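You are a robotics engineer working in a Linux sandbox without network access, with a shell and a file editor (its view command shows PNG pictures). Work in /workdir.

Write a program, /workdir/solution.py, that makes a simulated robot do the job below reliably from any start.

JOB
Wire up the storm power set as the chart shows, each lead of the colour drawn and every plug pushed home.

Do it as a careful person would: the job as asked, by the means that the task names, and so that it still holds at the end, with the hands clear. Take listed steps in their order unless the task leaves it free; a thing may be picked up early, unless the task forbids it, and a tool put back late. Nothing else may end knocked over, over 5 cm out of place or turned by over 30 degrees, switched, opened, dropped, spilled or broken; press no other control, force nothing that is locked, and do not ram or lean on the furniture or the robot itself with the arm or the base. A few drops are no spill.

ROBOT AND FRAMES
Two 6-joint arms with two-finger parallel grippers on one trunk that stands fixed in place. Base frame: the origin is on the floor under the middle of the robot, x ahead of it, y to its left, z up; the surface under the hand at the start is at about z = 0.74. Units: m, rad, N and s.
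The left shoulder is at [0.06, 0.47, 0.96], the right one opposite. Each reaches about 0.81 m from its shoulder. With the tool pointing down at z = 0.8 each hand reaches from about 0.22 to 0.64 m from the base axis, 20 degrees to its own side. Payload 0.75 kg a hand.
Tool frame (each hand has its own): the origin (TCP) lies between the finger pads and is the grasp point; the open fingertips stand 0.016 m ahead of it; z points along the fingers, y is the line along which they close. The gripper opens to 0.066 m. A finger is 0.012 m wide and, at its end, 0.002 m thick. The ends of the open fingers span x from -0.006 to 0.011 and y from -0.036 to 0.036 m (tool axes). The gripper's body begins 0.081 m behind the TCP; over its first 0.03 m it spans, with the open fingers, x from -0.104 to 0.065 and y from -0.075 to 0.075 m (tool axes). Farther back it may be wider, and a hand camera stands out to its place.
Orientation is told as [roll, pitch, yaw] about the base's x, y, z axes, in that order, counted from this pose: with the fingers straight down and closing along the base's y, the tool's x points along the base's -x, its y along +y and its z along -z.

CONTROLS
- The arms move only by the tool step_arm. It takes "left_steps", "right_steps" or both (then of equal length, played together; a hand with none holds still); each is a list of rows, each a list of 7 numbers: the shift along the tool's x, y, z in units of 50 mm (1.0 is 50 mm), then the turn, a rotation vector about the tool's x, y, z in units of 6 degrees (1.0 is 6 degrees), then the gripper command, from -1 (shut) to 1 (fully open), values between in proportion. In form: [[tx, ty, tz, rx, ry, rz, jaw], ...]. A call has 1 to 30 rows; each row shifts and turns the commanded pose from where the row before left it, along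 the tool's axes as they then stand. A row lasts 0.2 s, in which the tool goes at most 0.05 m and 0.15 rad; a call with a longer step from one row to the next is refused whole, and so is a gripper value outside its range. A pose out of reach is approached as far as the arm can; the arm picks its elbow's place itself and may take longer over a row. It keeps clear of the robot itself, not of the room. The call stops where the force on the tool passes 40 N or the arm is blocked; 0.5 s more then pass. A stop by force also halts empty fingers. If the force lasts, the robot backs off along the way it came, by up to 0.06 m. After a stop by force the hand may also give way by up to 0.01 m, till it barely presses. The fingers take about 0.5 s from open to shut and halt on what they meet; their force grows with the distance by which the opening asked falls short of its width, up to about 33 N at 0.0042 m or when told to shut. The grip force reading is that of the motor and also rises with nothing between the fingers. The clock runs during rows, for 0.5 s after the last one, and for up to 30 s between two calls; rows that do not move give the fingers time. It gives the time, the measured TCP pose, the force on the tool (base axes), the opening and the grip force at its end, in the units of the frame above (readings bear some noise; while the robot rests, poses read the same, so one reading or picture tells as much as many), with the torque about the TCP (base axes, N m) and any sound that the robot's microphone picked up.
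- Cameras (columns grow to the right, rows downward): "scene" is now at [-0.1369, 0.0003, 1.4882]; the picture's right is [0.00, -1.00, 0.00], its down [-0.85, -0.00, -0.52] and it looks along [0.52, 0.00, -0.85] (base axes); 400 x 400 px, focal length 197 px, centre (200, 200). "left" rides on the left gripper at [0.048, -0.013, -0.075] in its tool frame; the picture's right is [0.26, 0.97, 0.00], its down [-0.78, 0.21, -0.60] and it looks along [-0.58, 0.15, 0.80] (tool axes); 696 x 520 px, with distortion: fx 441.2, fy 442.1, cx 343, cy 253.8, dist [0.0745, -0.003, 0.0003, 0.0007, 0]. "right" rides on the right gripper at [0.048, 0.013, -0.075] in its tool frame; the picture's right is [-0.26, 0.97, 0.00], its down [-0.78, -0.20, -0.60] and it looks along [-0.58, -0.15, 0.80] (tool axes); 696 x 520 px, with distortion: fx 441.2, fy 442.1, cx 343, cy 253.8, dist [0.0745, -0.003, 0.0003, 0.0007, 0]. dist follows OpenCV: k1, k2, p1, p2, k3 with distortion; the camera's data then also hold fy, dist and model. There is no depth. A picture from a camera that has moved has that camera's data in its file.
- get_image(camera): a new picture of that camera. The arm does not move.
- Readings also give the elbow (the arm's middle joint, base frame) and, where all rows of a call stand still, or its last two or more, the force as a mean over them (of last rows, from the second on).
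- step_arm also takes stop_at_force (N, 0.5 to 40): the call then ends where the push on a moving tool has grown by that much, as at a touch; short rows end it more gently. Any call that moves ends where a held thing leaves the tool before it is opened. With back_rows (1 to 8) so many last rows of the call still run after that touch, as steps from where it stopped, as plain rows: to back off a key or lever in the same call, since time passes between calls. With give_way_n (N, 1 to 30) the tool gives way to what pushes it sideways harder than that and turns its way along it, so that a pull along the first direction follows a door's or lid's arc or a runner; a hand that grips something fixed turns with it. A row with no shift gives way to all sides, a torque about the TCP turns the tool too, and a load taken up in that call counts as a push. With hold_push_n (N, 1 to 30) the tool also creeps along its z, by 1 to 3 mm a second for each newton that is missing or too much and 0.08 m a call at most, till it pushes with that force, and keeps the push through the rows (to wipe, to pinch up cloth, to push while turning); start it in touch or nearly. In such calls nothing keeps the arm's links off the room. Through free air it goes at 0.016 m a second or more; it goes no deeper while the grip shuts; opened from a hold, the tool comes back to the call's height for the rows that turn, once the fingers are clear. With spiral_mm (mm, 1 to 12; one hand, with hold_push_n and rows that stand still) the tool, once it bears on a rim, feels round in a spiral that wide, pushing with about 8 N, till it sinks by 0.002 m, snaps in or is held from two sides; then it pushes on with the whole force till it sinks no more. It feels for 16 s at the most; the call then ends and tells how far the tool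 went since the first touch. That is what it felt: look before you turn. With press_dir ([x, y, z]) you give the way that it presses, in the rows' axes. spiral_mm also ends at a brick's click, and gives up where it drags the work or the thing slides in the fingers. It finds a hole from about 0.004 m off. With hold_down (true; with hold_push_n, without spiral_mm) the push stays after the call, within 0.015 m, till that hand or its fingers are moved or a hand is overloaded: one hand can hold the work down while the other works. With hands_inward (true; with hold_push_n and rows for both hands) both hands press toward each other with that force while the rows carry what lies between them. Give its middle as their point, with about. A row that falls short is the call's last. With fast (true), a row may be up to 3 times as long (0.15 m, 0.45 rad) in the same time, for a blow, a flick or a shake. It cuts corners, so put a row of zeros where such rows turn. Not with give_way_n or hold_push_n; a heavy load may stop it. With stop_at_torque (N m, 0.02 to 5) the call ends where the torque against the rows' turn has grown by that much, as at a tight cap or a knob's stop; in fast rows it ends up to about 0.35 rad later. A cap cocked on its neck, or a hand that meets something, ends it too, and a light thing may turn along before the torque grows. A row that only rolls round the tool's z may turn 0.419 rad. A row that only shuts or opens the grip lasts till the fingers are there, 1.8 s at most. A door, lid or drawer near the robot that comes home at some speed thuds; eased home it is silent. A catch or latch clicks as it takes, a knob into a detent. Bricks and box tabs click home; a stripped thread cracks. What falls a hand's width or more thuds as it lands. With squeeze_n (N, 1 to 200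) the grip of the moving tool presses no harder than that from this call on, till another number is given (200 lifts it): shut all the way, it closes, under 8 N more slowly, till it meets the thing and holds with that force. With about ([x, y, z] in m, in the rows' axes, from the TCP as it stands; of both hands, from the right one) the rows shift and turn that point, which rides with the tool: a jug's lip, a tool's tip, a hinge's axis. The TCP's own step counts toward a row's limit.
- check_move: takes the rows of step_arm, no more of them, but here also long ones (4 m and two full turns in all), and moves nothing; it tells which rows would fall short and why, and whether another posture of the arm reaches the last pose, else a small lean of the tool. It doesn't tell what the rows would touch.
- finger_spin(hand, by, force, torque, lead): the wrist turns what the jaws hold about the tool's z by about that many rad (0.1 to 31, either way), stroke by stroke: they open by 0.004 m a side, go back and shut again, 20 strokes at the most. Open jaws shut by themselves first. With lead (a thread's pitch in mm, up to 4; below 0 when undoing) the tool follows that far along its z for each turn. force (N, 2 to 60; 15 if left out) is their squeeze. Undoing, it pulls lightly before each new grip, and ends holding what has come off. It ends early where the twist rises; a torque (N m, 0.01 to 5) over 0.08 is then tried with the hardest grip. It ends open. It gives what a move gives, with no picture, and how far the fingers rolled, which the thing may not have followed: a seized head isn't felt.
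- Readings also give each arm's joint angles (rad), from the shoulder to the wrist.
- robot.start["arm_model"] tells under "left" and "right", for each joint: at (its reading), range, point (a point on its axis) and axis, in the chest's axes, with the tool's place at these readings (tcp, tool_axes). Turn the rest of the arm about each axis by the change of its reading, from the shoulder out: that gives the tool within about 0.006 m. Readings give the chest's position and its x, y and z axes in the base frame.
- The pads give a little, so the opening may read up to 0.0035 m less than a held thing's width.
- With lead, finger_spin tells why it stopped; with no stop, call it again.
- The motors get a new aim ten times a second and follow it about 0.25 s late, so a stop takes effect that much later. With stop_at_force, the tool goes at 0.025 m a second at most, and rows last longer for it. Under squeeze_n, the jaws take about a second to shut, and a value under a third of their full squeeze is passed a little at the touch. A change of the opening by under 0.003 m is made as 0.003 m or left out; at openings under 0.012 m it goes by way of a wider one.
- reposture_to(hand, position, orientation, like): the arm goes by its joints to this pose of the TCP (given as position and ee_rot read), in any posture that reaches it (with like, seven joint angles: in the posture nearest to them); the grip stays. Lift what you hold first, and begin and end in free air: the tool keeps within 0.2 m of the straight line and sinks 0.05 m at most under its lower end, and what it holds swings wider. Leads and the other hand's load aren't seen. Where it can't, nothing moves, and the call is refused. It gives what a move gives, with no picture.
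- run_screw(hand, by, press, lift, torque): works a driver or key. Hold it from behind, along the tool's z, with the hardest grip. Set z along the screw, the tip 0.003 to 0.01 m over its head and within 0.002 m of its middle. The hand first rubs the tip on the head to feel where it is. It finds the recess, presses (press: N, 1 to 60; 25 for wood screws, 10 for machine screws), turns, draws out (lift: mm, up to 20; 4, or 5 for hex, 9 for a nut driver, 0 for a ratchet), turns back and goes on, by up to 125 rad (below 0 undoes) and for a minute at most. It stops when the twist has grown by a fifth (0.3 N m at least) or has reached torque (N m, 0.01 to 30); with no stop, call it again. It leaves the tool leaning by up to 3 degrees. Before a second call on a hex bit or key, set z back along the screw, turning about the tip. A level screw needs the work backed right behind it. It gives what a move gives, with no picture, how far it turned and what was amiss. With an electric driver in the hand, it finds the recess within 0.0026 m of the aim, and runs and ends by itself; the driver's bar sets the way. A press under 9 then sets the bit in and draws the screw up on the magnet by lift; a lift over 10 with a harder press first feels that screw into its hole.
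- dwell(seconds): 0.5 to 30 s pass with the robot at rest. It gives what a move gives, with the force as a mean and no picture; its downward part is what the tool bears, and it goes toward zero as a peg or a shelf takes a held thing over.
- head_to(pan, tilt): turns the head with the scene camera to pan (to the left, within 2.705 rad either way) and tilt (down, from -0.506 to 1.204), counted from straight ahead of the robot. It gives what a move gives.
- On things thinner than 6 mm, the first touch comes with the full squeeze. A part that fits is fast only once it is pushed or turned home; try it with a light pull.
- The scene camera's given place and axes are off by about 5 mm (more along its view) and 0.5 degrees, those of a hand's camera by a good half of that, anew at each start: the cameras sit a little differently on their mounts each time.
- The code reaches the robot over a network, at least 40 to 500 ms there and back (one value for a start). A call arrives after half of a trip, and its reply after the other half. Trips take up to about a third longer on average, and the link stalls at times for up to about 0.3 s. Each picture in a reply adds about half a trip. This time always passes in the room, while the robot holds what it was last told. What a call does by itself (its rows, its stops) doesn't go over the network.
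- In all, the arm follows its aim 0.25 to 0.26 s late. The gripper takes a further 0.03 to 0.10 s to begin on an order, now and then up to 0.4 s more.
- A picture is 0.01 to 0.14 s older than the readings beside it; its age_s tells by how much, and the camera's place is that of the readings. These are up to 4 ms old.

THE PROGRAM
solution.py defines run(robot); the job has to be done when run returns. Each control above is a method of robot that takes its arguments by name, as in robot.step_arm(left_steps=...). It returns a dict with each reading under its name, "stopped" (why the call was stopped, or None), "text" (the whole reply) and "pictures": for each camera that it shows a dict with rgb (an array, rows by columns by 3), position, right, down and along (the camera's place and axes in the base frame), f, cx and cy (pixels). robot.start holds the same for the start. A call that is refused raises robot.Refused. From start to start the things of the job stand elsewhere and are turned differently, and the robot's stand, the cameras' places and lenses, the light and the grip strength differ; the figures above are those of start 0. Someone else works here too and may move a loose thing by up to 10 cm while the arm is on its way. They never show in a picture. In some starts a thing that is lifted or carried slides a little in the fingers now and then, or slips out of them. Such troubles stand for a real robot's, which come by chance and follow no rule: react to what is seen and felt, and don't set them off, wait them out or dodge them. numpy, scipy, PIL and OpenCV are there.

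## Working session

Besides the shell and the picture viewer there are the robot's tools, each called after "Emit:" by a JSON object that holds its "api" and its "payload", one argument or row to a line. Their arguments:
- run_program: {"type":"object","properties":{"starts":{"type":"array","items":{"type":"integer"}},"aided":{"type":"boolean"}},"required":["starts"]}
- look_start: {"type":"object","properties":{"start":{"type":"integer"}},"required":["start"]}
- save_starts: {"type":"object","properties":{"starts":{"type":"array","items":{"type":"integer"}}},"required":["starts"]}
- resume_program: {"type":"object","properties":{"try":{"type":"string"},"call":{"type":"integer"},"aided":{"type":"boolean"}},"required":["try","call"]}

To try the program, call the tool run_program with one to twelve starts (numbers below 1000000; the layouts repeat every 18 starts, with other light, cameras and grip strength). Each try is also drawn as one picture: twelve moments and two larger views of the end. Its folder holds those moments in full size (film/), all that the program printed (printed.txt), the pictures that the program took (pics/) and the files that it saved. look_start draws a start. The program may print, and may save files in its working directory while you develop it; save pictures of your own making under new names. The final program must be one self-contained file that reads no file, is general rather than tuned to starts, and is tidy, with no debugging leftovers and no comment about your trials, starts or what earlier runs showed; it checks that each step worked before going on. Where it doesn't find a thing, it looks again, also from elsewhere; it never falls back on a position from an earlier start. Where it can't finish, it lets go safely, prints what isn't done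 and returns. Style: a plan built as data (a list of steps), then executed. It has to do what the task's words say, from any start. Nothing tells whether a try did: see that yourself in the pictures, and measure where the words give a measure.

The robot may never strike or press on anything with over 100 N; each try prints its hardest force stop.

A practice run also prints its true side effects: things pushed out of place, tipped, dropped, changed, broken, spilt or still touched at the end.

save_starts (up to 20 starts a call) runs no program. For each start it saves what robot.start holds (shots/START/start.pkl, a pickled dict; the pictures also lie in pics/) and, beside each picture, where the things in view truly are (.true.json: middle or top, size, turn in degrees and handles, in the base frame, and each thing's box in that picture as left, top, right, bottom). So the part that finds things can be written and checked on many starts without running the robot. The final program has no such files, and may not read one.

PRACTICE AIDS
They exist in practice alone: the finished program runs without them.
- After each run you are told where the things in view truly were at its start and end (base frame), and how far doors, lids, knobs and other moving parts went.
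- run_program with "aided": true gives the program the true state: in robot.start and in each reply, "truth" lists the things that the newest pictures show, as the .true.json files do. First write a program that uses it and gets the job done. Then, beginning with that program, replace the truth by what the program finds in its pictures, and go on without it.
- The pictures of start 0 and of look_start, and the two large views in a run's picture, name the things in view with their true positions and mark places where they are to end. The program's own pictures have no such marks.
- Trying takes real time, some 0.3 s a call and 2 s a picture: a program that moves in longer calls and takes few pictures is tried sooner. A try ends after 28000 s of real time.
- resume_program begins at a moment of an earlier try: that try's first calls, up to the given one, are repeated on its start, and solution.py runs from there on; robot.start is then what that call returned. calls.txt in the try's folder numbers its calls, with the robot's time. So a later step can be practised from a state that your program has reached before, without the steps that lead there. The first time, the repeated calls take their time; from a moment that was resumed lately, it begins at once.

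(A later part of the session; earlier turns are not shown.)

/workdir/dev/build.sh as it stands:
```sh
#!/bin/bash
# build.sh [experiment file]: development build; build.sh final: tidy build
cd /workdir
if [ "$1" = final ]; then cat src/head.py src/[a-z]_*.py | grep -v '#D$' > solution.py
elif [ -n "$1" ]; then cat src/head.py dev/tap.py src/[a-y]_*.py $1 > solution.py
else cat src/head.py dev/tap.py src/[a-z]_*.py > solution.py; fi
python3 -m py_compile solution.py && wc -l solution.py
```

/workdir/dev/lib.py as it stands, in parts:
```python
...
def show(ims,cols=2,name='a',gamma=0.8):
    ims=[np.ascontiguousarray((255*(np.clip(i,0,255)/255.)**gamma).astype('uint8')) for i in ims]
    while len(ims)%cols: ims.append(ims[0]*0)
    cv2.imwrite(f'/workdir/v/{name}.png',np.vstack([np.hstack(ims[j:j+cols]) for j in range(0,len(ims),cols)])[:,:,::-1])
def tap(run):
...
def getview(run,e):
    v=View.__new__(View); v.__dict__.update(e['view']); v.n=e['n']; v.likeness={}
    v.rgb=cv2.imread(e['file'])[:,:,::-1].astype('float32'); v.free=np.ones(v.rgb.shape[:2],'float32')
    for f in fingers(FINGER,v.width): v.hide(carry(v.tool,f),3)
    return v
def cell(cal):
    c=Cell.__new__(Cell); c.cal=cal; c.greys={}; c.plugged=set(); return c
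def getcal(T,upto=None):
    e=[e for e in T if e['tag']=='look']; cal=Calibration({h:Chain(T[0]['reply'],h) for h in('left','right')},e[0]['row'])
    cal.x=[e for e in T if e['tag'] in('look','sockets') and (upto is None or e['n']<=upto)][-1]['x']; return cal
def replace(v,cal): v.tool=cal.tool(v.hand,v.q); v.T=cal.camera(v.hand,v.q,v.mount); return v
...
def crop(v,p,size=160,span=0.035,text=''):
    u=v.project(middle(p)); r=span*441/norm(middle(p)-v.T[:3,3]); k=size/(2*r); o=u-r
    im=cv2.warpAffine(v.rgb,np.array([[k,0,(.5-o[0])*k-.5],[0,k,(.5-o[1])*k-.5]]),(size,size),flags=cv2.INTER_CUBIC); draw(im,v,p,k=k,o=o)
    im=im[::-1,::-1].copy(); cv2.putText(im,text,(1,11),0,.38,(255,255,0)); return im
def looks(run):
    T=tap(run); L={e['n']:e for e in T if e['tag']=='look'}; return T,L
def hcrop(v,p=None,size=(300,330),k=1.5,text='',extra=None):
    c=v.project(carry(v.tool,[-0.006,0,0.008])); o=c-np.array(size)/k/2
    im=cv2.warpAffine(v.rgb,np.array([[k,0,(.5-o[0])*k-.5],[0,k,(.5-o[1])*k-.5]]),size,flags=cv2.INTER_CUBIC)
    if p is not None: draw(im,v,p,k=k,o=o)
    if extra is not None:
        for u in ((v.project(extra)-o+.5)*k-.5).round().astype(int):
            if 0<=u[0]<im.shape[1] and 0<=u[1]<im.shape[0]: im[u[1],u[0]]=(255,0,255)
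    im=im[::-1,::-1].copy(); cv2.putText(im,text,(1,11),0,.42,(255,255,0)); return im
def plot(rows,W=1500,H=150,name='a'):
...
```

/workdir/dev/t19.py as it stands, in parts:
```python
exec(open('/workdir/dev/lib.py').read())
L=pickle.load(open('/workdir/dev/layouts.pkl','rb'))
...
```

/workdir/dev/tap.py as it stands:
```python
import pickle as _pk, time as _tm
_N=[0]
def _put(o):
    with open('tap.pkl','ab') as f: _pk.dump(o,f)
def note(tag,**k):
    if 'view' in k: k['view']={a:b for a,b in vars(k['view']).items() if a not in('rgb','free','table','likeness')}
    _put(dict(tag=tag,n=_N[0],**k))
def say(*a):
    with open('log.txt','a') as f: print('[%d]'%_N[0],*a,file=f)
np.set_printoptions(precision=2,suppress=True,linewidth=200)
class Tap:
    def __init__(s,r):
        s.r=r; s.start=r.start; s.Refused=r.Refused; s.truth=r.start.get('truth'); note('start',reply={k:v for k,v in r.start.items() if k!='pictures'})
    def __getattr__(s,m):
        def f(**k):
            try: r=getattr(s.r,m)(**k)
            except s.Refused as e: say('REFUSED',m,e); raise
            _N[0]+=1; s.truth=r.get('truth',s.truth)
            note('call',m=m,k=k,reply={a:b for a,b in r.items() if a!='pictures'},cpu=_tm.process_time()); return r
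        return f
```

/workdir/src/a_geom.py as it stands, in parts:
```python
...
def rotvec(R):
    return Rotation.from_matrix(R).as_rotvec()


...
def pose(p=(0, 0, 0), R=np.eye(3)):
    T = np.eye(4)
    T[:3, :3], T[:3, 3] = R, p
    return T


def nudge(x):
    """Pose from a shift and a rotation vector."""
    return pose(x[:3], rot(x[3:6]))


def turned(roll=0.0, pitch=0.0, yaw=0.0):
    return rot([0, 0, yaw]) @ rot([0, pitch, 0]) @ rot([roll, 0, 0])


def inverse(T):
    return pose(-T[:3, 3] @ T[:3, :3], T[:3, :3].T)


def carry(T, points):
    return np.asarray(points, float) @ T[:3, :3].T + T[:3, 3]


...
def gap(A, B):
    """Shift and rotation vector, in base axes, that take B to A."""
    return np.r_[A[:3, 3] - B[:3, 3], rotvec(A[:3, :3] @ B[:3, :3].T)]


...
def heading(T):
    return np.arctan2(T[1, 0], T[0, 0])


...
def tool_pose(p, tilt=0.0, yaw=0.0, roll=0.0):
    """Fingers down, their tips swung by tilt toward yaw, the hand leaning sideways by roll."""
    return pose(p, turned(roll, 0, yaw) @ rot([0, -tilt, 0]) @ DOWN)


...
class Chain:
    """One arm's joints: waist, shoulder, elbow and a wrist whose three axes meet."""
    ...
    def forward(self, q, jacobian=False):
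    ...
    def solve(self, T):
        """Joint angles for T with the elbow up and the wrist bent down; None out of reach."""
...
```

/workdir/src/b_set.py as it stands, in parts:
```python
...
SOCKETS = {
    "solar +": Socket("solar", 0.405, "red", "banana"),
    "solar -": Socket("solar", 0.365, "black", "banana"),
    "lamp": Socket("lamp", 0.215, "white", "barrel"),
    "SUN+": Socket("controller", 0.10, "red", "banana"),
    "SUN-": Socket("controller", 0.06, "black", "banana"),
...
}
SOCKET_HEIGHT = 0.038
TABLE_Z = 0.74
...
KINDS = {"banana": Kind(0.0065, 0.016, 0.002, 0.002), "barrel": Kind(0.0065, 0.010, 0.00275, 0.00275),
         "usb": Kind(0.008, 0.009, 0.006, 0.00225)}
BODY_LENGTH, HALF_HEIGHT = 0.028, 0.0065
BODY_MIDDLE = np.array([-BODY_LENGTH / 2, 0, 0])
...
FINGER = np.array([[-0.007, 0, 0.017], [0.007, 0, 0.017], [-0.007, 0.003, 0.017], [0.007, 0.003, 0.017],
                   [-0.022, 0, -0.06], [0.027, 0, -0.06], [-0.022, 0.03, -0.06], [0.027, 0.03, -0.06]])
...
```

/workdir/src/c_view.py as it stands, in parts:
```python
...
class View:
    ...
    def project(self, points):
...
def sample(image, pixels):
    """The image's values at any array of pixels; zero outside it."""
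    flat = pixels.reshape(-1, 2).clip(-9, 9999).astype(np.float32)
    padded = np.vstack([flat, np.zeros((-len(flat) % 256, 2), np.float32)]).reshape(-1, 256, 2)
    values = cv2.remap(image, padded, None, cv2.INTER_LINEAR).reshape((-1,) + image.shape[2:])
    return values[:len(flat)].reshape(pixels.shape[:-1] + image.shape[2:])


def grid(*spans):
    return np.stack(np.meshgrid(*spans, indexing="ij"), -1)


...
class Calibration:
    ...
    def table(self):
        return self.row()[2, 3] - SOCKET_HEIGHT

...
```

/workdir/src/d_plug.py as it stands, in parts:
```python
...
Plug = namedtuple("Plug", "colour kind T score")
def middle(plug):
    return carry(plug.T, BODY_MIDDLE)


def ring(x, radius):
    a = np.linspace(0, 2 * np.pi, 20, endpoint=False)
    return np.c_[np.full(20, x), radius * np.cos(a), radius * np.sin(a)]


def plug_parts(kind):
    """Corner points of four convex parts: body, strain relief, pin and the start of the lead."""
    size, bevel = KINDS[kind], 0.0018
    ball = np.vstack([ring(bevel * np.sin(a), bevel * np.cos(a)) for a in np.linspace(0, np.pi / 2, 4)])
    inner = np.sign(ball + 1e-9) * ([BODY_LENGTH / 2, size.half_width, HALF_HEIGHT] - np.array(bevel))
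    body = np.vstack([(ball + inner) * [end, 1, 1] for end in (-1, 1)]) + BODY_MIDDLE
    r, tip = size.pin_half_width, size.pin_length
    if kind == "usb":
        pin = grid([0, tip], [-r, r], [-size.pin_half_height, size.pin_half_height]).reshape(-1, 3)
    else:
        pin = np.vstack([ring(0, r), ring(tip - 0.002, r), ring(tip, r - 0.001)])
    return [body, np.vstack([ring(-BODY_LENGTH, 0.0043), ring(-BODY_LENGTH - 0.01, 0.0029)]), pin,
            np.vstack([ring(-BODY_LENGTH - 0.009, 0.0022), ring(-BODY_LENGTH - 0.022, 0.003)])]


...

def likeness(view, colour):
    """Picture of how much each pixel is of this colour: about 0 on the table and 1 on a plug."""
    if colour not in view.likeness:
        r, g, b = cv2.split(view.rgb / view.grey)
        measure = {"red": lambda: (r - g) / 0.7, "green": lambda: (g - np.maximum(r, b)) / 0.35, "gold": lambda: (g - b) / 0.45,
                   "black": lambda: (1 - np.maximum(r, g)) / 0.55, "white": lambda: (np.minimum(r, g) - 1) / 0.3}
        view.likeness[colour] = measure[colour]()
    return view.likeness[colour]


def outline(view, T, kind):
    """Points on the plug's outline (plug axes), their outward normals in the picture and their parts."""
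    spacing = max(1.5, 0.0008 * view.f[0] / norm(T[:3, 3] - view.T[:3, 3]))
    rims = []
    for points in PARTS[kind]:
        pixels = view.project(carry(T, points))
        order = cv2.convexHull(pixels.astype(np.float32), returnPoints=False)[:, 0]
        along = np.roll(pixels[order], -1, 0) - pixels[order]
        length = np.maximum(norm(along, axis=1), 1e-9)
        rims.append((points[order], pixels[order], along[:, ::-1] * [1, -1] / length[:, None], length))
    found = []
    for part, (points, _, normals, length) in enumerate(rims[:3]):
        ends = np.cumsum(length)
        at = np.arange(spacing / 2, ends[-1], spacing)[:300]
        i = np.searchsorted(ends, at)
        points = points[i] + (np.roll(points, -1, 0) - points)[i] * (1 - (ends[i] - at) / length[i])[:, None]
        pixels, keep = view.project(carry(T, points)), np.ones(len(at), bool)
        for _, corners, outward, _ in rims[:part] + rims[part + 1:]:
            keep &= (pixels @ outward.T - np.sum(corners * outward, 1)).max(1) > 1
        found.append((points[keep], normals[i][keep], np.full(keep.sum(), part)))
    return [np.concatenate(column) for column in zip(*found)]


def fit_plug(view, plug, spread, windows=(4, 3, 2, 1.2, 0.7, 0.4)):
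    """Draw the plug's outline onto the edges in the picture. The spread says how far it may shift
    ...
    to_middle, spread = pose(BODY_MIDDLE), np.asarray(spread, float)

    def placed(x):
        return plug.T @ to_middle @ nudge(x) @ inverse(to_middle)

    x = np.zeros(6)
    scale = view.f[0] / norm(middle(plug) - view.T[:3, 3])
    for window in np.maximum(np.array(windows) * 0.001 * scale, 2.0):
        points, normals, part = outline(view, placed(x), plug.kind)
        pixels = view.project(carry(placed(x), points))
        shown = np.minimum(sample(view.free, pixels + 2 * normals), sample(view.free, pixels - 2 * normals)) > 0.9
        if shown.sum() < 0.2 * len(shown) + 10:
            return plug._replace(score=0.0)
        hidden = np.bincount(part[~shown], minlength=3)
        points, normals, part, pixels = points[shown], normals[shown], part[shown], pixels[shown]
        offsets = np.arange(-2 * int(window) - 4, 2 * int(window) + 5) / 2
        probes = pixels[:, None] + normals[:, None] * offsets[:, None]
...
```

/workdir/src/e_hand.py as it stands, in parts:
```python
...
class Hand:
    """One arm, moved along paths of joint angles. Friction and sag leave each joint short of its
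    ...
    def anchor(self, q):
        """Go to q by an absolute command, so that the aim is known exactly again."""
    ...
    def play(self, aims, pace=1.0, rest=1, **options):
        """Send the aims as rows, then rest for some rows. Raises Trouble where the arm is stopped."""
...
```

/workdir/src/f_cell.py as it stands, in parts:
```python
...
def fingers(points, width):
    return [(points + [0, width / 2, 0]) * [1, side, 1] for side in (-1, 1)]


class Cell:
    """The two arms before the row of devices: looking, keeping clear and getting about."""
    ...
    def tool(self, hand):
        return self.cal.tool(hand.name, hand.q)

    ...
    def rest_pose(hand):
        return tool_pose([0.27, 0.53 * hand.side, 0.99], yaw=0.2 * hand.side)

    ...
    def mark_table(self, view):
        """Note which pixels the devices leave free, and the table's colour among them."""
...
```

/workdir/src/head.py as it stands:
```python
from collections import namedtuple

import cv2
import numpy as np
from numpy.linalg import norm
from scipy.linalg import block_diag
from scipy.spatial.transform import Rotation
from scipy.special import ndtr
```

View /workdir/v/a.png

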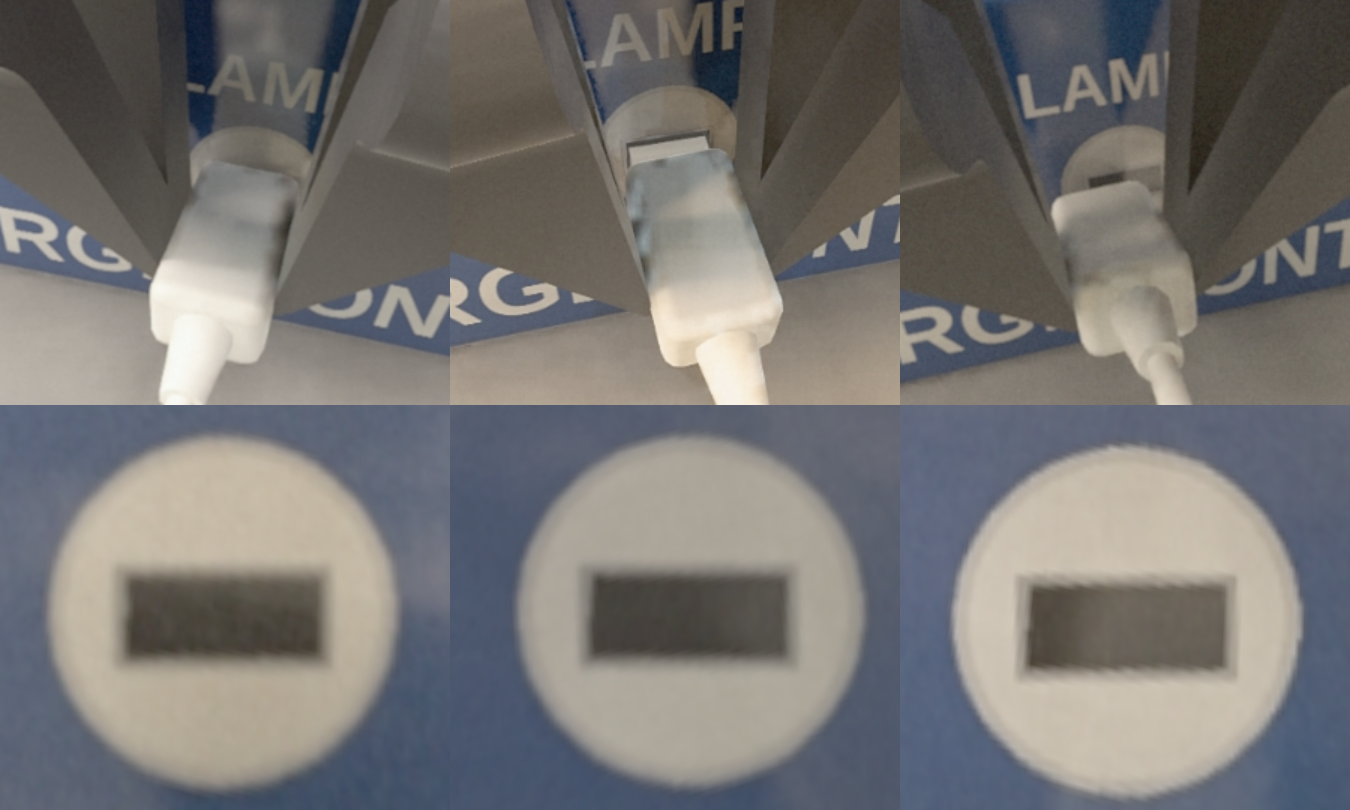

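```bash
cd /workdir; sed -i 's/^SOCKET_HEIGHT = 0.038/SOCKET_HEIGHT = 0.04/' src/b_set.py; cd dev; cat > t26.py <<'E'
from lib import *
ims=[]
for run in ('011_start1','011_start8','011_start12'):
    T,L=looks(run); cal=getcal(T); c=cell(cal)
    for e in T:
        if e['tag']!='near': continue
        v=getview(run,L[e['n']]); c.mark_table(v); p=Plug(*e['plug'])
        eye=v.T[:3,3]; z=cal.table()+HALF_HEIGHT; m=eye+(middle(p)-eye)*(z-eye[2])/(middle(p)-eye)[2]
        f=p._replace(T=pose(m,turned(yaw=heading(p.T)))@pose(-BODY_MIDDLE))
        f=fit_plug(v,f,[.005,.005,1e-5,1e-4,1e-4,.2]); g=fit_plug(v,f,[.005,.005,.02,1e-4,1e-4,.2])
        print(run,e['n'],p.colour,p.kind,'%.2f %.2f'%(f.score,g.score),'dz %.1f of %.0f'%((middle(g)[2]-z)*1e3,(eye[2]-z)*1e3))
        if run=='011_start8' or (run=='011_start12' and len(ims)<8): ims.append(crop(v,f,size=375,span=0.028))
show(ims[:8],4,gamma=.7)
E
rm -f ../v/a.png; python3 t26.py
```

```text
011_start1 28 white usb 0.69 0.90 dz -4.3 of 119
011_start1 57 green barrel 0.65 0.88 dz -4.1 of 114
011_start1 88 black banana 0.58 0.79 dz -5.1 of 117
011_start1 97 red banana 0.55 0.85 dz -4.9 of 115
011_start1 127 red banana 0.59 0.85 dz -5.3 of 114
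011_start8 27 white usb 0.74 0.79 dz -2.1 of 115
011_start8 57 green barrel 0.60 0.88 dz -5.5 of 104
011_start8 63 black banana 0.51 0.73 dz -5.4 of 116
011_start8 94 red banana 0.66 0.87 dz -4.0 of 119
011_start8 127 red banana 0.55 0.84 dz -5.4 of 120
011_start8 161 black banana 0.51 0.71 dz -6.0 of 114
011_start12 27 white usb 0.72 0.82 dz -2.8 of 113
011_start12 56 green barrel 0.64 0.92 dz -5.5 of 121
011_start12 89 black banana 0.54 0.70 dz -5.2 of 114
011_start12 124 red banana 0.57 0.86 dz -5.2 of 116
011_start12 154 red banana 0.49 0.81 dz -6.7 of 120
011_start12 184 black banana 0.60 0.57 dz -1.3 of 117
```

View /workdir/v/a.png

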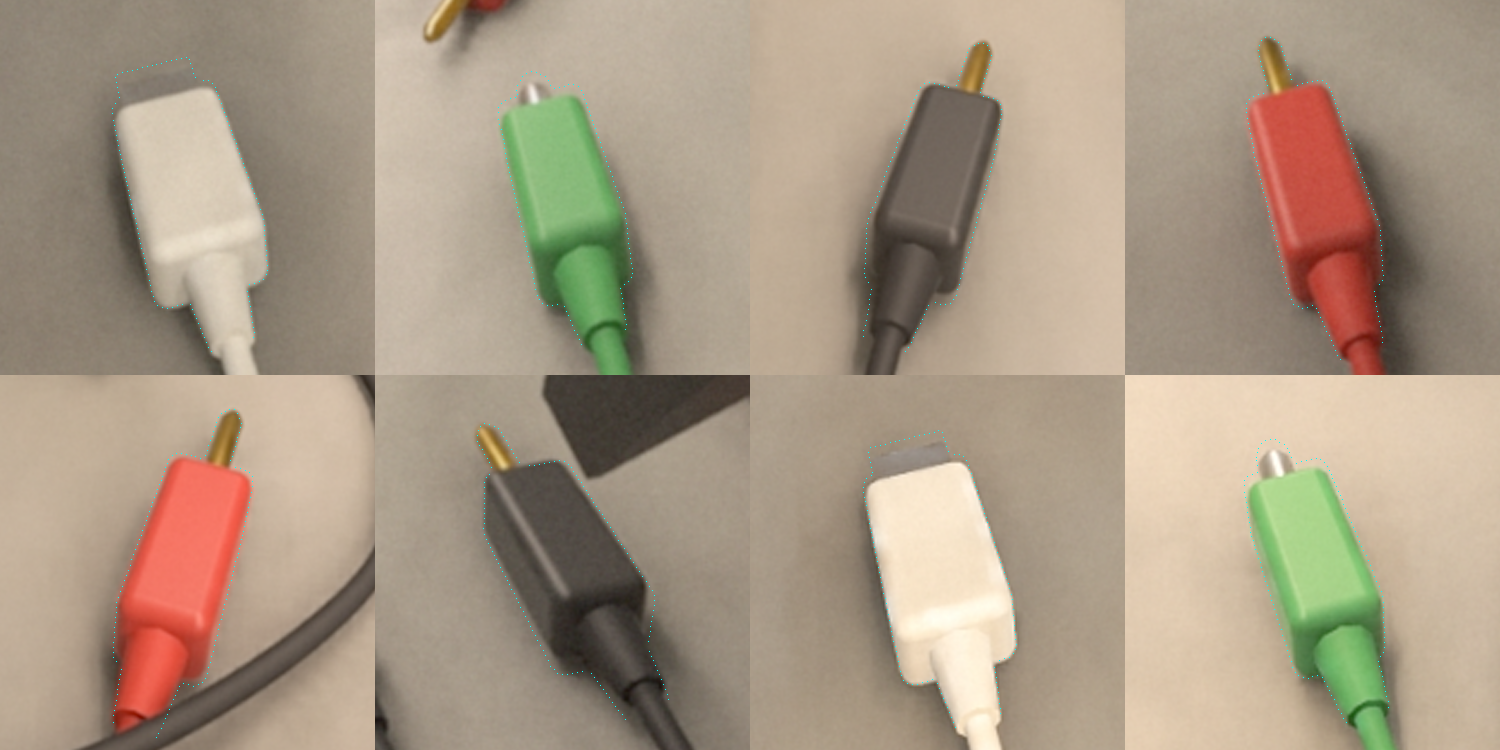

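```bash
cd /workdir/dev; cat > t27.py <<'E'
from lib import *
from scipy.optimize import least_squares
def edges(v,p):
    P,n,part=outline(v,p.T,p.kind); px=v.project(carry(p.T,P)); off=np.arange(-12,13)/2
    pr=px[:,None]+n[:,None]*off[:,None]
    a=np.where(part[:,None]==2,sample(likeness(v,'gold' if p.kind=='banana' else 'black'),pr),sample(likeness(v,p.colour),pr))
    d=a[:,:-4]-a[:,4:]; off=off[2:-2]
    if p.kind!='banana': d[part==2]=abs(d[part==2])
    b=d[:,1:-1].argmax(1)+1; r=np.arange(len(d)); lo,t,hi=d[r,b-1],d[r,b],d[r,b+1]
    e=off[b]+(.25*(hi-lo)/np.maximum(2*t-lo-hi,1e-3)).clip(-.5,.5); ok=(t>.12)&(abs(e)<3)
    return (px+n*e[:,None])[ok],part[ok]
def parts(d,kind):
    L,hw,hh,bev,r0,r1,rl,pl,pr,pt,ph=d*1e-3
    ball=np.vstack([ring(bev*np.sin(a),bev*np.cos(a)) for a in np.linspace(0,np.pi/2,5)])
    inner=np.sign(ball+1e-9)*(np.array([L/2,hw,hh])-bev); M=np.array([-.014,0,0])
    body=np.vstack([(ball+inner)*[e,1,1] for e in(-1,1)])+M
    pin=grid([-.002,pl],[-pr,pr],[-ph,ph]).reshape(-1,3) if kind=='usb' else np.vstack([ring(-.002,pr),ring(pl-.002,pr),ring(pl,pt)])
    return [body,np.vstack([ring(-.028,r0),ring(-.028-rl,r1)]),pin]
def dist(v,T,pts,px):
    u=v.project(carry(T,pts)); h=u[cv2.convexHull(u.astype('float32'),returnPoints=False)[:,0]]
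    al=np.roll(h,-1,0)-h; n=al[:,::-1]*[1,-1]/np.maximum(norm(al,axis=1),1e-9)[:,None]
    return (px@n.T-np.sum(h*n,1)).max(1)
D={}
for run in ('011_start1','011_start8','011_start12'):
    T,L=looks(run); cal=getcal(T); c=cell(cal)
    for e in T:
        if e['tag']!='near' or e['n']==184: continue
        v=getview(run,L[e['n']]); c.mark_table(v); p=Plug(*e['plug']); g=fit_plug(v,p,[.005,.005,.02,.1,.1,.2])
        eye=v.T[:3,3]; z=cal.table()+HALF_HEIGHT; m=eye+(middle(g)-eye)*(z-eye[2])/(middle(g)-eye)[2]
        D.setdefault((p.kind,p.colour),[]).append((v,pose(m,turned(yaw=heading(g.T))),*edges(v,g)))
for (kind,col),V in D.items():
    K=KINDS[kind]; d0=np.array([28,K.half_width*1e3,6.5,1.8,4.3,2.9,10,K.pin_length*1e3,K.pin_half_width*1e3,K.pin_half_width*1e3-1,K.pin_half_height*1e3])
    def res(x):
        P=parts(x[:11],kind); out=[(x[:11]-d0)/2]
        for k,(v,T0,px,part) in enumerate(V):
            y=x[11+6*k:17+6*k]; T=T0@nudge(y*[1e-3,1e-3,1e-3,1e-2,1e-2,1e-2])@pose([.014,0,0]); out.append(y*[0,0,3,1,1,0])
            out+=[dist(v,T,P[j],px[part==j])*2 for j in range(3)]
        return np.concatenate(out)
    r=least_squares(res,np.r_[d0,np.zeros(6*len(V))],loss='soft_l1',diff_step=None,max_nfev=25)
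    print(kind,col,len(V),r.x[:11],'rms %.2f'%(np.median(abs(r.fun))/2), r.x[11:].reshape(-1,6)[:,2:5].ravel())
print('L hw hh bev r0 r1 rl pl pr pt ph')
E
python3 t27.py
```

```text
usb white 3 [28.12  8.03  6.33  2.86  4.19  2.61  9.96  5.33  7.62  5.   -0.01] rms 0.14 [-0.48  0.45  1.05  0.27 -0.94  2.76  0.15 -0.   -2.49]
barrel green 3 [28.01  6.34  6.26  2.57  4.03  2.68  9.98  8.92  2.46  1.14  2.75] rms 0.15 [ 0.74 -0.44 -0.91 -0.33 -1.25  1.83 -0.14  1.87  0.65]
banana black 4 [27.17  6.21  6.25  2.    4.16  2.74  9.66 16.15  1.52  0.33  2.  ] rms 0.21 [ 0.12  3.1  -0.37 -0.13  2.64 -0.55  0.06  1.04  2.69 -0.06  0.08 -0.57]
banana red 6 [27.74  6.29  6.29  2.34  4.04  2.66 10.   16.12  1.65  0.55  2.  ] rms 0.17 [ 0.04 -0.16  0.54 -0.07  2.21  0.36  1.09 -0.72  0.42 -0.03  0.69  0.29  0.05  0.77  0.13 -0.86  3.01  0.49]
L hw hh bev r0 r1 rl pl pr pt ph
```

```bash
cd /workdir/dev; python3 - <<'E'
s=open('t27.py').read()
s=s.replace("out=[(x[:11]-d0)/2]","out=[(x[:11]-d0)/np.array([.02,.02,.02,2,2,2,.02,2,2,2,2]),x[-2:]]").replace("out+=[dist(v,T,P[j],px[part==j])*2 for j in range(3)]","out+=[(dist(v,T,P[j],px[part==j])-x[-2+j//2])*2 for j in range(3)]")
s=s.replace("np.zeros(6*len(V))]","np.zeros(6*len(V)+2)]").replace("r.x[11:].reshape(-1,6)[:,2:5].ravel()","'bias',r.x[-2:],r.x[11:-2].reshape(-1,6)[:,2:5].ravel()")
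s=s.replace("ring(pl-.002,pr),ring(pl,pt)","ring(pl-.0025,pr),ring(pl,pt)")
open('t28.py','w').write(s)
E
python3 t28.py
cat > t29.py <<'E'
from lib import *
ims=[]
for run,ns in (('011_start8',(27,57,94,32,99)),('011_start12',(27,56,124,32,61))):
    T,L=looks(run)
    for n in ns:
        n=min(L,key=lambda m:abs(m-n)); v=getview(run,L[n]); e=[e for e in T if e['tag'] in('near','held') and e['n']==n][0]
        p=Plug(*e['plug']) if e['tag']=='near' else Plug(*e['held']); Tp=p.T if e['tag']=='near' else v.tool@p.T
        c=v.project(carry(Tp,[0.006,0,0])); k=5 if e['tag']=='near' else 3.5; o=c-150/k
        ims.append(cv2.warpAffine(v.rgb,np.array([[k,0,-o[0]*k],[0,k,-o[1]*k]]),(300,300),flags=cv2.INTER_LANCZOS4)[::-1,::-1])
show(ims,5)
E
rm -f ../v/a.png; python3 t29.py
```

```text
usb white 3 [28.    8.01  6.5   2.91  4.18  2.59 10.    5.77  8.09  5.   -0.07] rms 0.15 bias [ 0.06 -0.95] [-0.48  0.59  1.22  0.32 -1.13  3.12  0.13  0.01 -2.67]
barrel green 3 [28.    6.5   6.5   2.64  4.19  2.82 10.    9.04  2.33  0.9   2.75] rms 0.15 bias [-0.55  0.3 ] [ 0.83 -0.6  -0.96 -0.11 -1.59  2.37 -0.1   1.96  0.17]
banana black 4 [28.    6.5   6.5   2.35  4.43  2.95 10.   16.87  1.63  0.09  2.  ] rms 0.21 bias [-0.86 -0.32] [ 0.13  2.77 -0.01 -0.24  2.45 -0.05  0.16  1.86  3.5  -0.38  0.06 -0.09]
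banana red 6 [28.    6.5   6.5   2.49  4.24  2.85 10.   16.21  1.95  0.9   2.  ] rms 0.16 bias [-0.67 -0.79] [ 0.03 -0.27  0.48  0.    2.29  0.24  1.09 -0.78  0.1  -0.01  0.8   0.12  0.12  0.63  0.01 -0.74  3.17  0.49]
L hw hh bev r0 r1 rl pl pr pt ph
```

View /workdir/v/a.png

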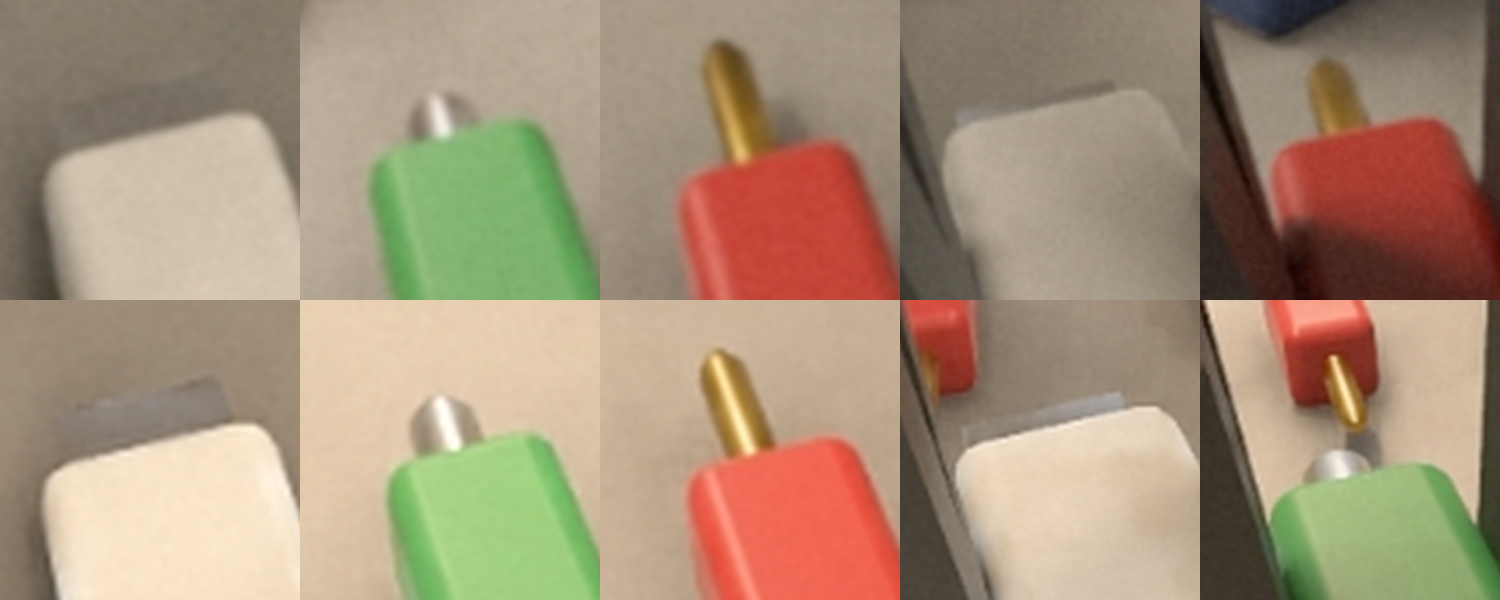

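```bash
cd /workdir/dev; cat > t30.py <<'E'
from lib import *
X=[];Y=[];O=[]
for run in ('011_start1','011_start8','011_start12'):
    T=tap(run); ch={h:Chain(T[0]['reply'],h) for h in('left','right')}; P=[e for e in T if e['tag']=='push']; base=None
    for e in P:
        Tt,J=ch[e['hand']].forward(e['q'],True); tau=-J.T@np.r_[e['force'],e['torque']]; lag=e['aim']-e['q']
        if e['depth']==0.002: base=(tau,lag,Tt); continue
        X.append(tau); Y.append(lag)
        if norm(e['force'])>28: print(run,e['n'],e['hand'],e['force'],e['torque'],'tau',tau,'lag',(lag*1e3).round(),'turn',np.degrees(gap(Tt,base[2])[3:]))
X=np.array(X);Y=np.array(Y)
for j in range(6):
    s=np.sign(X[:,j]); A=np.c_[X[:,j],np.ones(len(X))]; c=np.linalg.lstsq(A,Y[:,j],rcond=None)[0]
    print(j,'K %.0f'%(1/c[0]),'off %.1f'%(c[1]*1e3),'res %.1f'%(np.std(Y[:,j]-A@c)*1e3),'range',X[:,j].min().round(1),X[:,j].max().round(1))
E
python3 t30.py
```

```text
011_start1 47 left [-23.62  16.01   4.93] [0.01, -0.07, 0.13] tau [-4.1  -1.59 -5.9  -1.65 -4.81 -0.12] lag [-32.  -7. -29. -19. -16. -12.] turn [ 0.41  1.48 -0.49]
011_start1 48 left [-26.37  15.73   4.88] [0.1, 0.02, 0.15] tau [-5.51 -2.02 -6.37 -2.08 -5.17 -0.11] lag [-38.  -7. -30. -23. -17. -12.] turn [ 0.41  1.77 -0.67]
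011_start1 78 right [-24.8  -13.6    2.94] [0.14, -0.01, -0.01] tau [-6.02 -2.61 -6.03 -2.22 -4.59 -0.05] lag [-42. -19. -13. -34. -20.  -3.] turn [-0.32  2.13  1.45]
011_start1 79 right [-28.1  -15.     3.15] [0.09, 0.0, -0.07] tau [-7.01 -3.12 -6.79 -2.54 -5.22 -0.09] lag [-48. -20. -17. -37. -24.  -9.] turn [-0.05  2.29  1.53]
011_start1 118 right [-27.51 -12.26   5.03] [0.05, -0.03, -0.1] tau [-6.61 -1.72 -7.01 -2.38 -4.65 -0.11] lag [-45. -11. -30. -29. -21. -19.] turn [-0.44  2.42  0.76]
011_start1 152 left [-29.55   3.11  14.55] [-0.04, -0.04, -0.09] tau [-0.8   1.29 -8.65 -0.48 -4.63  0.07] lag [ -8.   3. -29.   3. -25. -10.] turn [0.33 1.6  0.08]
011_start8 48 right [-25.63 -13.46   5.1 ] [-0.01, 0.01, -0.12] tau [-6.13 -1.39 -5.96 -2.3  -4.4  -0.11] lag [-39. -11. -20. -28. -19. -17.] turn [-0.36  2.04  0.41]
011_start8 49 right [-28.6  -14.8    5.07] [-0.02, 0.05, -0.16] tau [-6.97 -1.96 -6.77 -2.66 -4.95 -0.14] lag [-45. -12. -22. -32. -21. -18.] turn [-0.4   2.39  0.57]
011_start8 85 left [-25.76  22.25   8.97] [0.12, -0.11, 0.35] tau [-2.37 -0.08 -5.67 -0.96 -6.42 -0.32] lag [-18.   1. -25. -12. -26. -19.] turn [0.74 1.69 0.3 ]
011_start8 117 right [-22.01 -15.02   9.16] [-0.06, -0.09, -0.16] tau [-1.57  0.62 -6.22 -1.03 -4.55 -0.14] lag [ -9.   1. -26. -17. -21.  -6.] turn [-0.39  1.3  -0.69]
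011_start8 118 right [-26.9  -17.6   13.16] [-0.2, 0.09, -0.25] tau [-2.18  1.69 -7.02 -1.32 -5.64 -0.17] lag [-15.   1. -29. -14. -30. -15.] turn [-0.78  1.58 -0.93]
011_start8 152 left [-30.58   5.1   12.85] [-0.06, -0.03, -0.06] tau [-1.35  0.41 -9.43 -0.68 -5.1   0.04] lag [-11.   4. -36.   1. -21. -12.] turn [0.18 1.39 0.03]
011_start8 185 right [-29.41  -1.8   13.09] [0.11, -0.93, 0.52] tau [-0.28  1.55 -8.14 -0.07 -3.97  0.38] lag [  2.   4. -28. -14. -23.  38.] turn [-0.27  1.81  1.15]
011_start12 48 right [-24.89 -17.95   7.03] [-0.08, -0.02, -0.14] tau [-1.17 -1.03 -6.44 -0.93 -5.71 -0.11] lag [-13. -10. -18. -10. -25. -11.] turn [-0.63  1.5  -0.44]
011_start12 80 right [-28.66 -11.62   5.5 ] [-0.01, -0.01, -0.02] tau [-4.79 -1.97 -7.4  -2.01 -5.16 -0.02] lag [-29.  -7. -28. -29. -20.  -3.] turn [-0.5   2.59  0.25]
011_start12 115 left [-28.05  13.03   4.17] [-0.09, 0.04, 0.03] tau [-8.51 -2.03 -4.66 -1.72 -5.03 -0.06] lag [-45.  -6. -42. -25.  -7.  -2.] turn [ 0.44  2.51 -2.96]
011_start12 147 right [-24.36 -13.97   9.79] [0.0, -0.05, -0.09] tau [-0.87  0.73 -6.42 -0.87 -4.86 -0.09] lag [-13.  -3. -12. -14. -31.  -6.] turn [-0.64  1.04 -0.53]
011_start12 175 left [-26.35   7.12  10.79] [-0.04, -0.06, -0.05] tau [-0.97  0.87 -7.33 -0.57 -4.39  0.03] lag [-14.  -3. -30.  -5. -21. -10.] turn [0.54 1.94 0.39]
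0 K 169 off -2.4 res 4.2 range -8.5 0.5
1 K 296 off -3.0 res 5.2 range -4.1 1.7
2 K 423 off -11.1 res 6.5 range -10.8 1.9
3 K 82 off -0.0 res 5.5 range -2.7 0.1
4 K 176 off 8.2 res 6.3 range -6.4 1.4
5 K 13 off -1.7 res 8.1 range -0.3 0.4
```

```bash
cd /workdir
cat > dev/e3.py <<'E'
def run(robot):
    robot=Tap(robot); h=Hand(robot,'left'); r=Hand(robot,'right'); r.anchor(r.chain.solve(Cell.rest_pose(r)))
    def Q(x,t): return h.chain.solve(tool_pose([0.37+x,0.13,0.83],0.35+t))
    h.anchor(Q(0,0))
    for tag,mm,n,tr,tail in (('2',2,16,0,0),('2r',2,16,0.0005,0),('6',6,16,0,0),('6r',6,16,0.0005,0),('6R',6,16,0.01,0),('20',20,6,0,0),('20',20,6,0,0),('20r',20,6,0.005,0),('20r',20,6,0.005,0),('20t',20,6,0.005,1),('20t',20,6,0.005,1)):
        h.play([Q(-0.03,0),Q(0,0)])
        for k in range(1,n+1):
            a=Q(k*mm*1e-3,k*tr); h.play(([Q((k*mm-0.5)*1e-3,k*tr)] if tail else [])+[a],pace=0.6); note('id',what=tag,k=k,aim=h.aim.copy(),q=h.q.copy())
E
dev/build.sh dev/e3.py; cat > dev/t23.py <<'E'
from lib import *
T=tap(sys.argv[1]); E=[e for e in T if e['tag']=='id']; ch=Chain(T[0]['reply'],'left')
D=np.array([gap(ch.forward(e['q']),ch.forward(e['aim'])) for e in E])*1e3
W=[e['what'] for e in E]
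for w in dict.fromkeys(W):
    i=np.array([k for k in range(1,len(W)) if W[k]==w and E[k]['k']>1])
    print(w,len(i),np.std(D[i]-D[i-1],0)/1.41,np.mean(D[i],0))
plot([[D[:,j]] for j in range(6)],H=110)
E
```

```text
1016 solution.py
```

Emit:
{"api": "run_program", "payload": {
  "starts": [8],
  "aided": true
}}

```text
start 8: the program ran to its end; ended at 139 s after 129 calls; force stops 0; side effects: none; picture: runs/019_start8/film.png
truly, at the start (base frame, m): red lead middle [0.363, 0.342, 0.742]; red plug middle [0.322, 0.208, 0.746], turned 153.0 degrees; red plug middle [0.279, 0.229, 0.746], turned 153.0 degrees; green lead middle [0.316, 0.024, 0.742]; green plug middle [0.329, 0.141, 0.746], turned 5.0 degrees; black lead middle [0.446, 0.295, 0.742]; black plug middle [0.433, 0.155, 0.746], turned 157.0 degrees; black plug middle [0.388, 0.173, 0.746], turned 157.0 degrees; red lead middle [0.336, -0.36, 0.743]; red plug middle [0.397, -0.231, 0.746], turned -32.0 degrees; red plug middle [0.433, -0.263, 0.746], turned -31.0 degrees; white lead middle [0.407, 0.031, 0.742]; white plug middle [0.438, -0.082, 0.746], turned -176.0 degrees; white plug middle [0.39, -0.085, 0.746], turned -177.0 degrees; black lead middle [0.289, -0.42, 0.743]; black plug middle [0.281, -0.283, 0.746], turned -6.0 degrees
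truly, at the end (base frame, m): red lead middle [0.363, 0.342, 0.742]; red plug middle [0.322, 0.208, 0.746], turned 153.0 degrees; red plug middle [0.279, 0.229, 0.746], turned 153.0 degrees; green lead middle [0.316, 0.024, 0.742]; green plug middle [0.329, 0.141, 0.746], turned 5.0 degrees; black lead middle [0.446, 0.295, 0.742]; black plug middle [0.433, 0.155, 0.746], turned 157.0 degrees; black plug middle [0.388, 0.173, 0.746], turned 157.0 degrees; red lead middle [0.336, -0.36, 0.743]; white lead middle [0.407, 0.031, 0.742]; white plug middle [0.438, -0.082, 0.746], turned -176.0 degrees; white plug middle [0.39, -0.085, 0.746], turned -177.0 degrees; black lead middle [0.289, -0.42, 0.743]; wiring chart middle [0.735, -0.083, 0.918], turned -97.0 degrees
```

```bash
cd /workdir/dev; python3 t23.py $(ls ../runs | tail -1)
```

```text
2 15 [0.26 0.45 0.44 0.96 0.47 0.42] [-3.97  2.95 -5.77  9.82 11.24  1.35]
2r 15 [0.45 0.48 0.46 0.92 1.28 0.9 ] [-3.66  3.42 -6.93 14.02 12.4  -1.02]
6 15 [0.36 0.52 0.88 1.9  1.34 0.43] [-3.8   3.09 -6.29  9.91 11.59 -1.26]
6r 15 [0.47 0.47 0.89 1.82 1.67 0.58] [-4.03  3.15 -7.28 10.05 11.18 -1.58]
6R 15 [0.5  0.8  0.44 2.66 2.48 1.84] [-5.27  4.39 -7.21 15.25 13.89 -1.17]
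20 10 [0.48 0.62 0.6  0.93 0.59 0.96] [-3.52  3.49 -7.99  9.16 10.37 -0.33]
20r 10 [0.46 0.34 0.51 0.85 2.55 1.43] [-3.95  2.33 -8.68  8.32 12.76  0.42]
20t 10 [0.31 0.63 0.6  0.89 1.47 0.82] [-4.41  2.32 -7.82  8.35 12.2  -1.34]
```

```bash
cd /workdir; python3 - <<'E'
s=open('src/d_plug.py').read()
old=s[s.index('def plug_parts'):s.index('def likeness')]
new='''def plug_parts(colour, kind):
    """Corner points of four convex parts: body, strain relief, pin and the start of the lead.
    The shaded rim of a coloured plug doesn't show as its colour, so that looks a little smaller."""
    size, inset = KINDS[kind], 0.0 if colour == "white" else 0.0002
    bevel = 0.0027 - inset
    ball = np.vstack([ring(bevel * np.sin(a), bevel * np.cos(a)) for a in np.linspace(0, np.pi / 2, 4)])
    inner = np.sign(ball + 1e-9) * (np.array([BODY_LENGTH / 2, size.half_width, HALF_HEIGHT]) - bevel - inset)
    body = np.vstack([(ball + inner) * [end, 1, 1] for end in (-1, 1)]) + BODY_MIDDLE
    r, tip = size.pin_half_width - 0.0002, size.pin_length
    if kind == "usb":
        pin = grid([0, tip - 0.0015], [-r, r], [-size.pin_half_height, size.pin_half_height]).reshape(-1, 3)
    else:
        pin = np.vstack([ring(0, r), ring(tip - 0.003, r), ring(tip, 0.0006)])
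    return [body, np.vstack([ring(-BODY_LENGTH, 0.0042 - inset), ring(-BODY_LENGTH - 0.01, 0.0028 - inset)]), pin,
            np.vstack([ring(-BODY_LENGTH - 0.009, 0.0022), ring(-BODY_LENGTH - 0.022, 0.003)])]


PARTS = {(s.colour, s.kind): plug_parts(s.colour, s.kind) for s in SOCKETS.values()}


'''
s=s.replace(old,new)
s=s.replace('def outline(view, T, kind):','def outline(view, T, parts):').replace('for points in PARTS[kind]:','for points in parts:').replace('outline(view, placed(x), plug.kind)','outline(view, placed(x), PARTS[plug[:2]])')
open('src/d_plug.py','w').write(s)
s=open('dev/lib.py').read().replace('outline(v,p.T,p.kind)','outline(v,p.T,PARTS[p[:2]])'); open('dev/lib.py','w').write(s)
E
cd dev; sed -i 's/if run==.011_start8. or.*$/pass/; s/^show.*//' t26.py; python3 t26.py | awk '{printf "%s %s %s %s | ", $3,$5,$6,$8}'; cat > t31.py <<'E'
from lib import *
ims=[]
for run in ('011_start1','011_start8','011_start12'):
    T,L=looks(run); cal=getcal(T); c=cell(cal)
    for e in T:
        if e['tag']!='held' or e['what']!='lift': continue
        v=getview(run,L[e['n']]); c.mark_table(v); v.free[:]=1; g=Plug(*e['guess']); g=g._replace(T=v.tool@g.T)
        F=[fit_plug(v,g._replace(T=g.T@pose([0,a,b])),[0.003,0.003,0.003,0.05,0.12,0.04]) for a in(-.003,0,.003) for b in(-.003,0,.003)]
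        f=max(F,key=lambda f:f.score); d=inverse(g.T@pose(BODY_MIDDLE))@f.T@pose(BODY_MIDDLE)
        print(run,e['n'],g.colour,v.hand,np.array([f.score for f in F]),d[:3,3]*1e3,np.degrees(rotvec(d[:3,:3])))
        y=carry(inverse(v.tool),middle(f))[1]; X=[]
        for fg in fingers(FINGER,v.width):
            X+=[np.linspace(fg[i],fg[i+4],60)+[0,y,0] for i in(0,1)]
        ims.append(hcrop(v,f,extra=carry(v.tool,np.vstack(X)),text=str(e['n'])))
show(ims[:15],5,gamma=.7)
E
rm -f ../v/a.png; python3 t31.py
```

```text
white 0.90 0.92 -1.0 | green 0.81 0.88 1.7 | black 0.81 0.83 0.7 | red 0.87 0.88 0.6 | red 0.87 0.88 0.4 | white 0.83 0.85 -0.4 | green 0.91 0.91 -0.2 | black 0.78 0.79 0.4 | red 0.85 0.90 1.6 | red 0.88 0.88 0.5 | black 0.68 0.69 0.6 | white 0.83 0.86 -0.8 | green 0.90 0.92 0.7 | black 0.70 0.73 1.1 | red 0.91 0.91 0.8 | red 0.82 0.82 -0.7 | black 0.78 0.79 -0.9 | 011_start1 33 white left [0.7  0.7  0.51 0.67 0.69 0.53 0.68 0.68 0.32] [-2.46 -0.9  -2.03] [0.87 6.13 0.59]
011_start1 62 green right [0.82 0.82 0.83 0.82 0.82 0.83 0.82 0.83 0.83] [-3.02  0.69  1.48] [-0.41 -2.92 -0.58]
011_start1 102 red right [0.83 0.83 0.83 0.83 0.83 0.84 0.83 0.83 0.84] [-4.03  0.8   1.03] [-0.16 -1.44 -0.99]
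011_start1 132 red left [0.86 0.86 0.87 0.86 0.86 0.87 0.86 0.81 0.66] [-7.54 -1.22 -0.86] [-0.06  0.79  0.45]
011_start8 32 white right [0.67 0.68 0.69 0.67 0.66 0.66 0.68 0.68 0.7 ] [ 1.15  0.55 -0.73] [-3.15  3.79 -0.29]
011_start8 68 black left [0.79 0.79 0.41 0.79 0.79 0.79 0.79 0.79 0.79] [-4.97 -1.32 -0.13] [0.28 0.06 0.02]
011_start8 99 red right [0.65 0.65 0.65 0.65 0.65 0.65 0.65 0.65 0.65] [-4.05  1.29  0.83] [-0.15 -0.98 -0.84]
011_start8 132 red left [0.72 0.72 0.72 0.71 0.72 0.72 0.71 0.71 0.66] [-4.9  -1.31  0.83] [ 0.42 -0.39  0.27]
011_start8 166 black right [0.77 0.53 0.18 0.77 0.77 0.32 0.76 0.2  0.23] [-9.86  1.12 -0.52] [0.54 1.53 1.12]
011_start12 32 white right [0.73 0.74 0.5  0.73 0.79 0.75 0.73 0.79 0.74] [-0.13  0.19 -2.27] [-0.82  1.91 -0.59]
011_start12 61 green right [0.88 0.89 0.51 0.88 0.88 0.89 0.89 0.89 0.75] [-5.18  1.9   0.37] [-0.56  0.62 -0.4 ]
011_start12 94 black left [0.78 0.34 0.24 0.78 0.78 0.78 0.77 0.56 0.35] [-6.2  -0.57 -1.05] [-0.11 -0.64 -0.88]
011_start12 129 red right [0.86 0.86 0.63 0.86 0.87 0.87 0.87 0.87 0.87] [-3.5   2.23  0.39] [ 0.67 -1.57  1.08]
011_start12 159 red left [0.74 0.74 0.74 0.74 0.74 0.74 0.74 0.74 0.65] [-5.41 -0.43 -1.51] [-1.19 -0.43 -0.47]
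011_start12 189 black right [0.19 0.34 0.28 0.72 0.73 0.72 0.73 0.73 0.72] [ 2.17  1.91 -0.05] [-2.47 -1.77  0.85]
```

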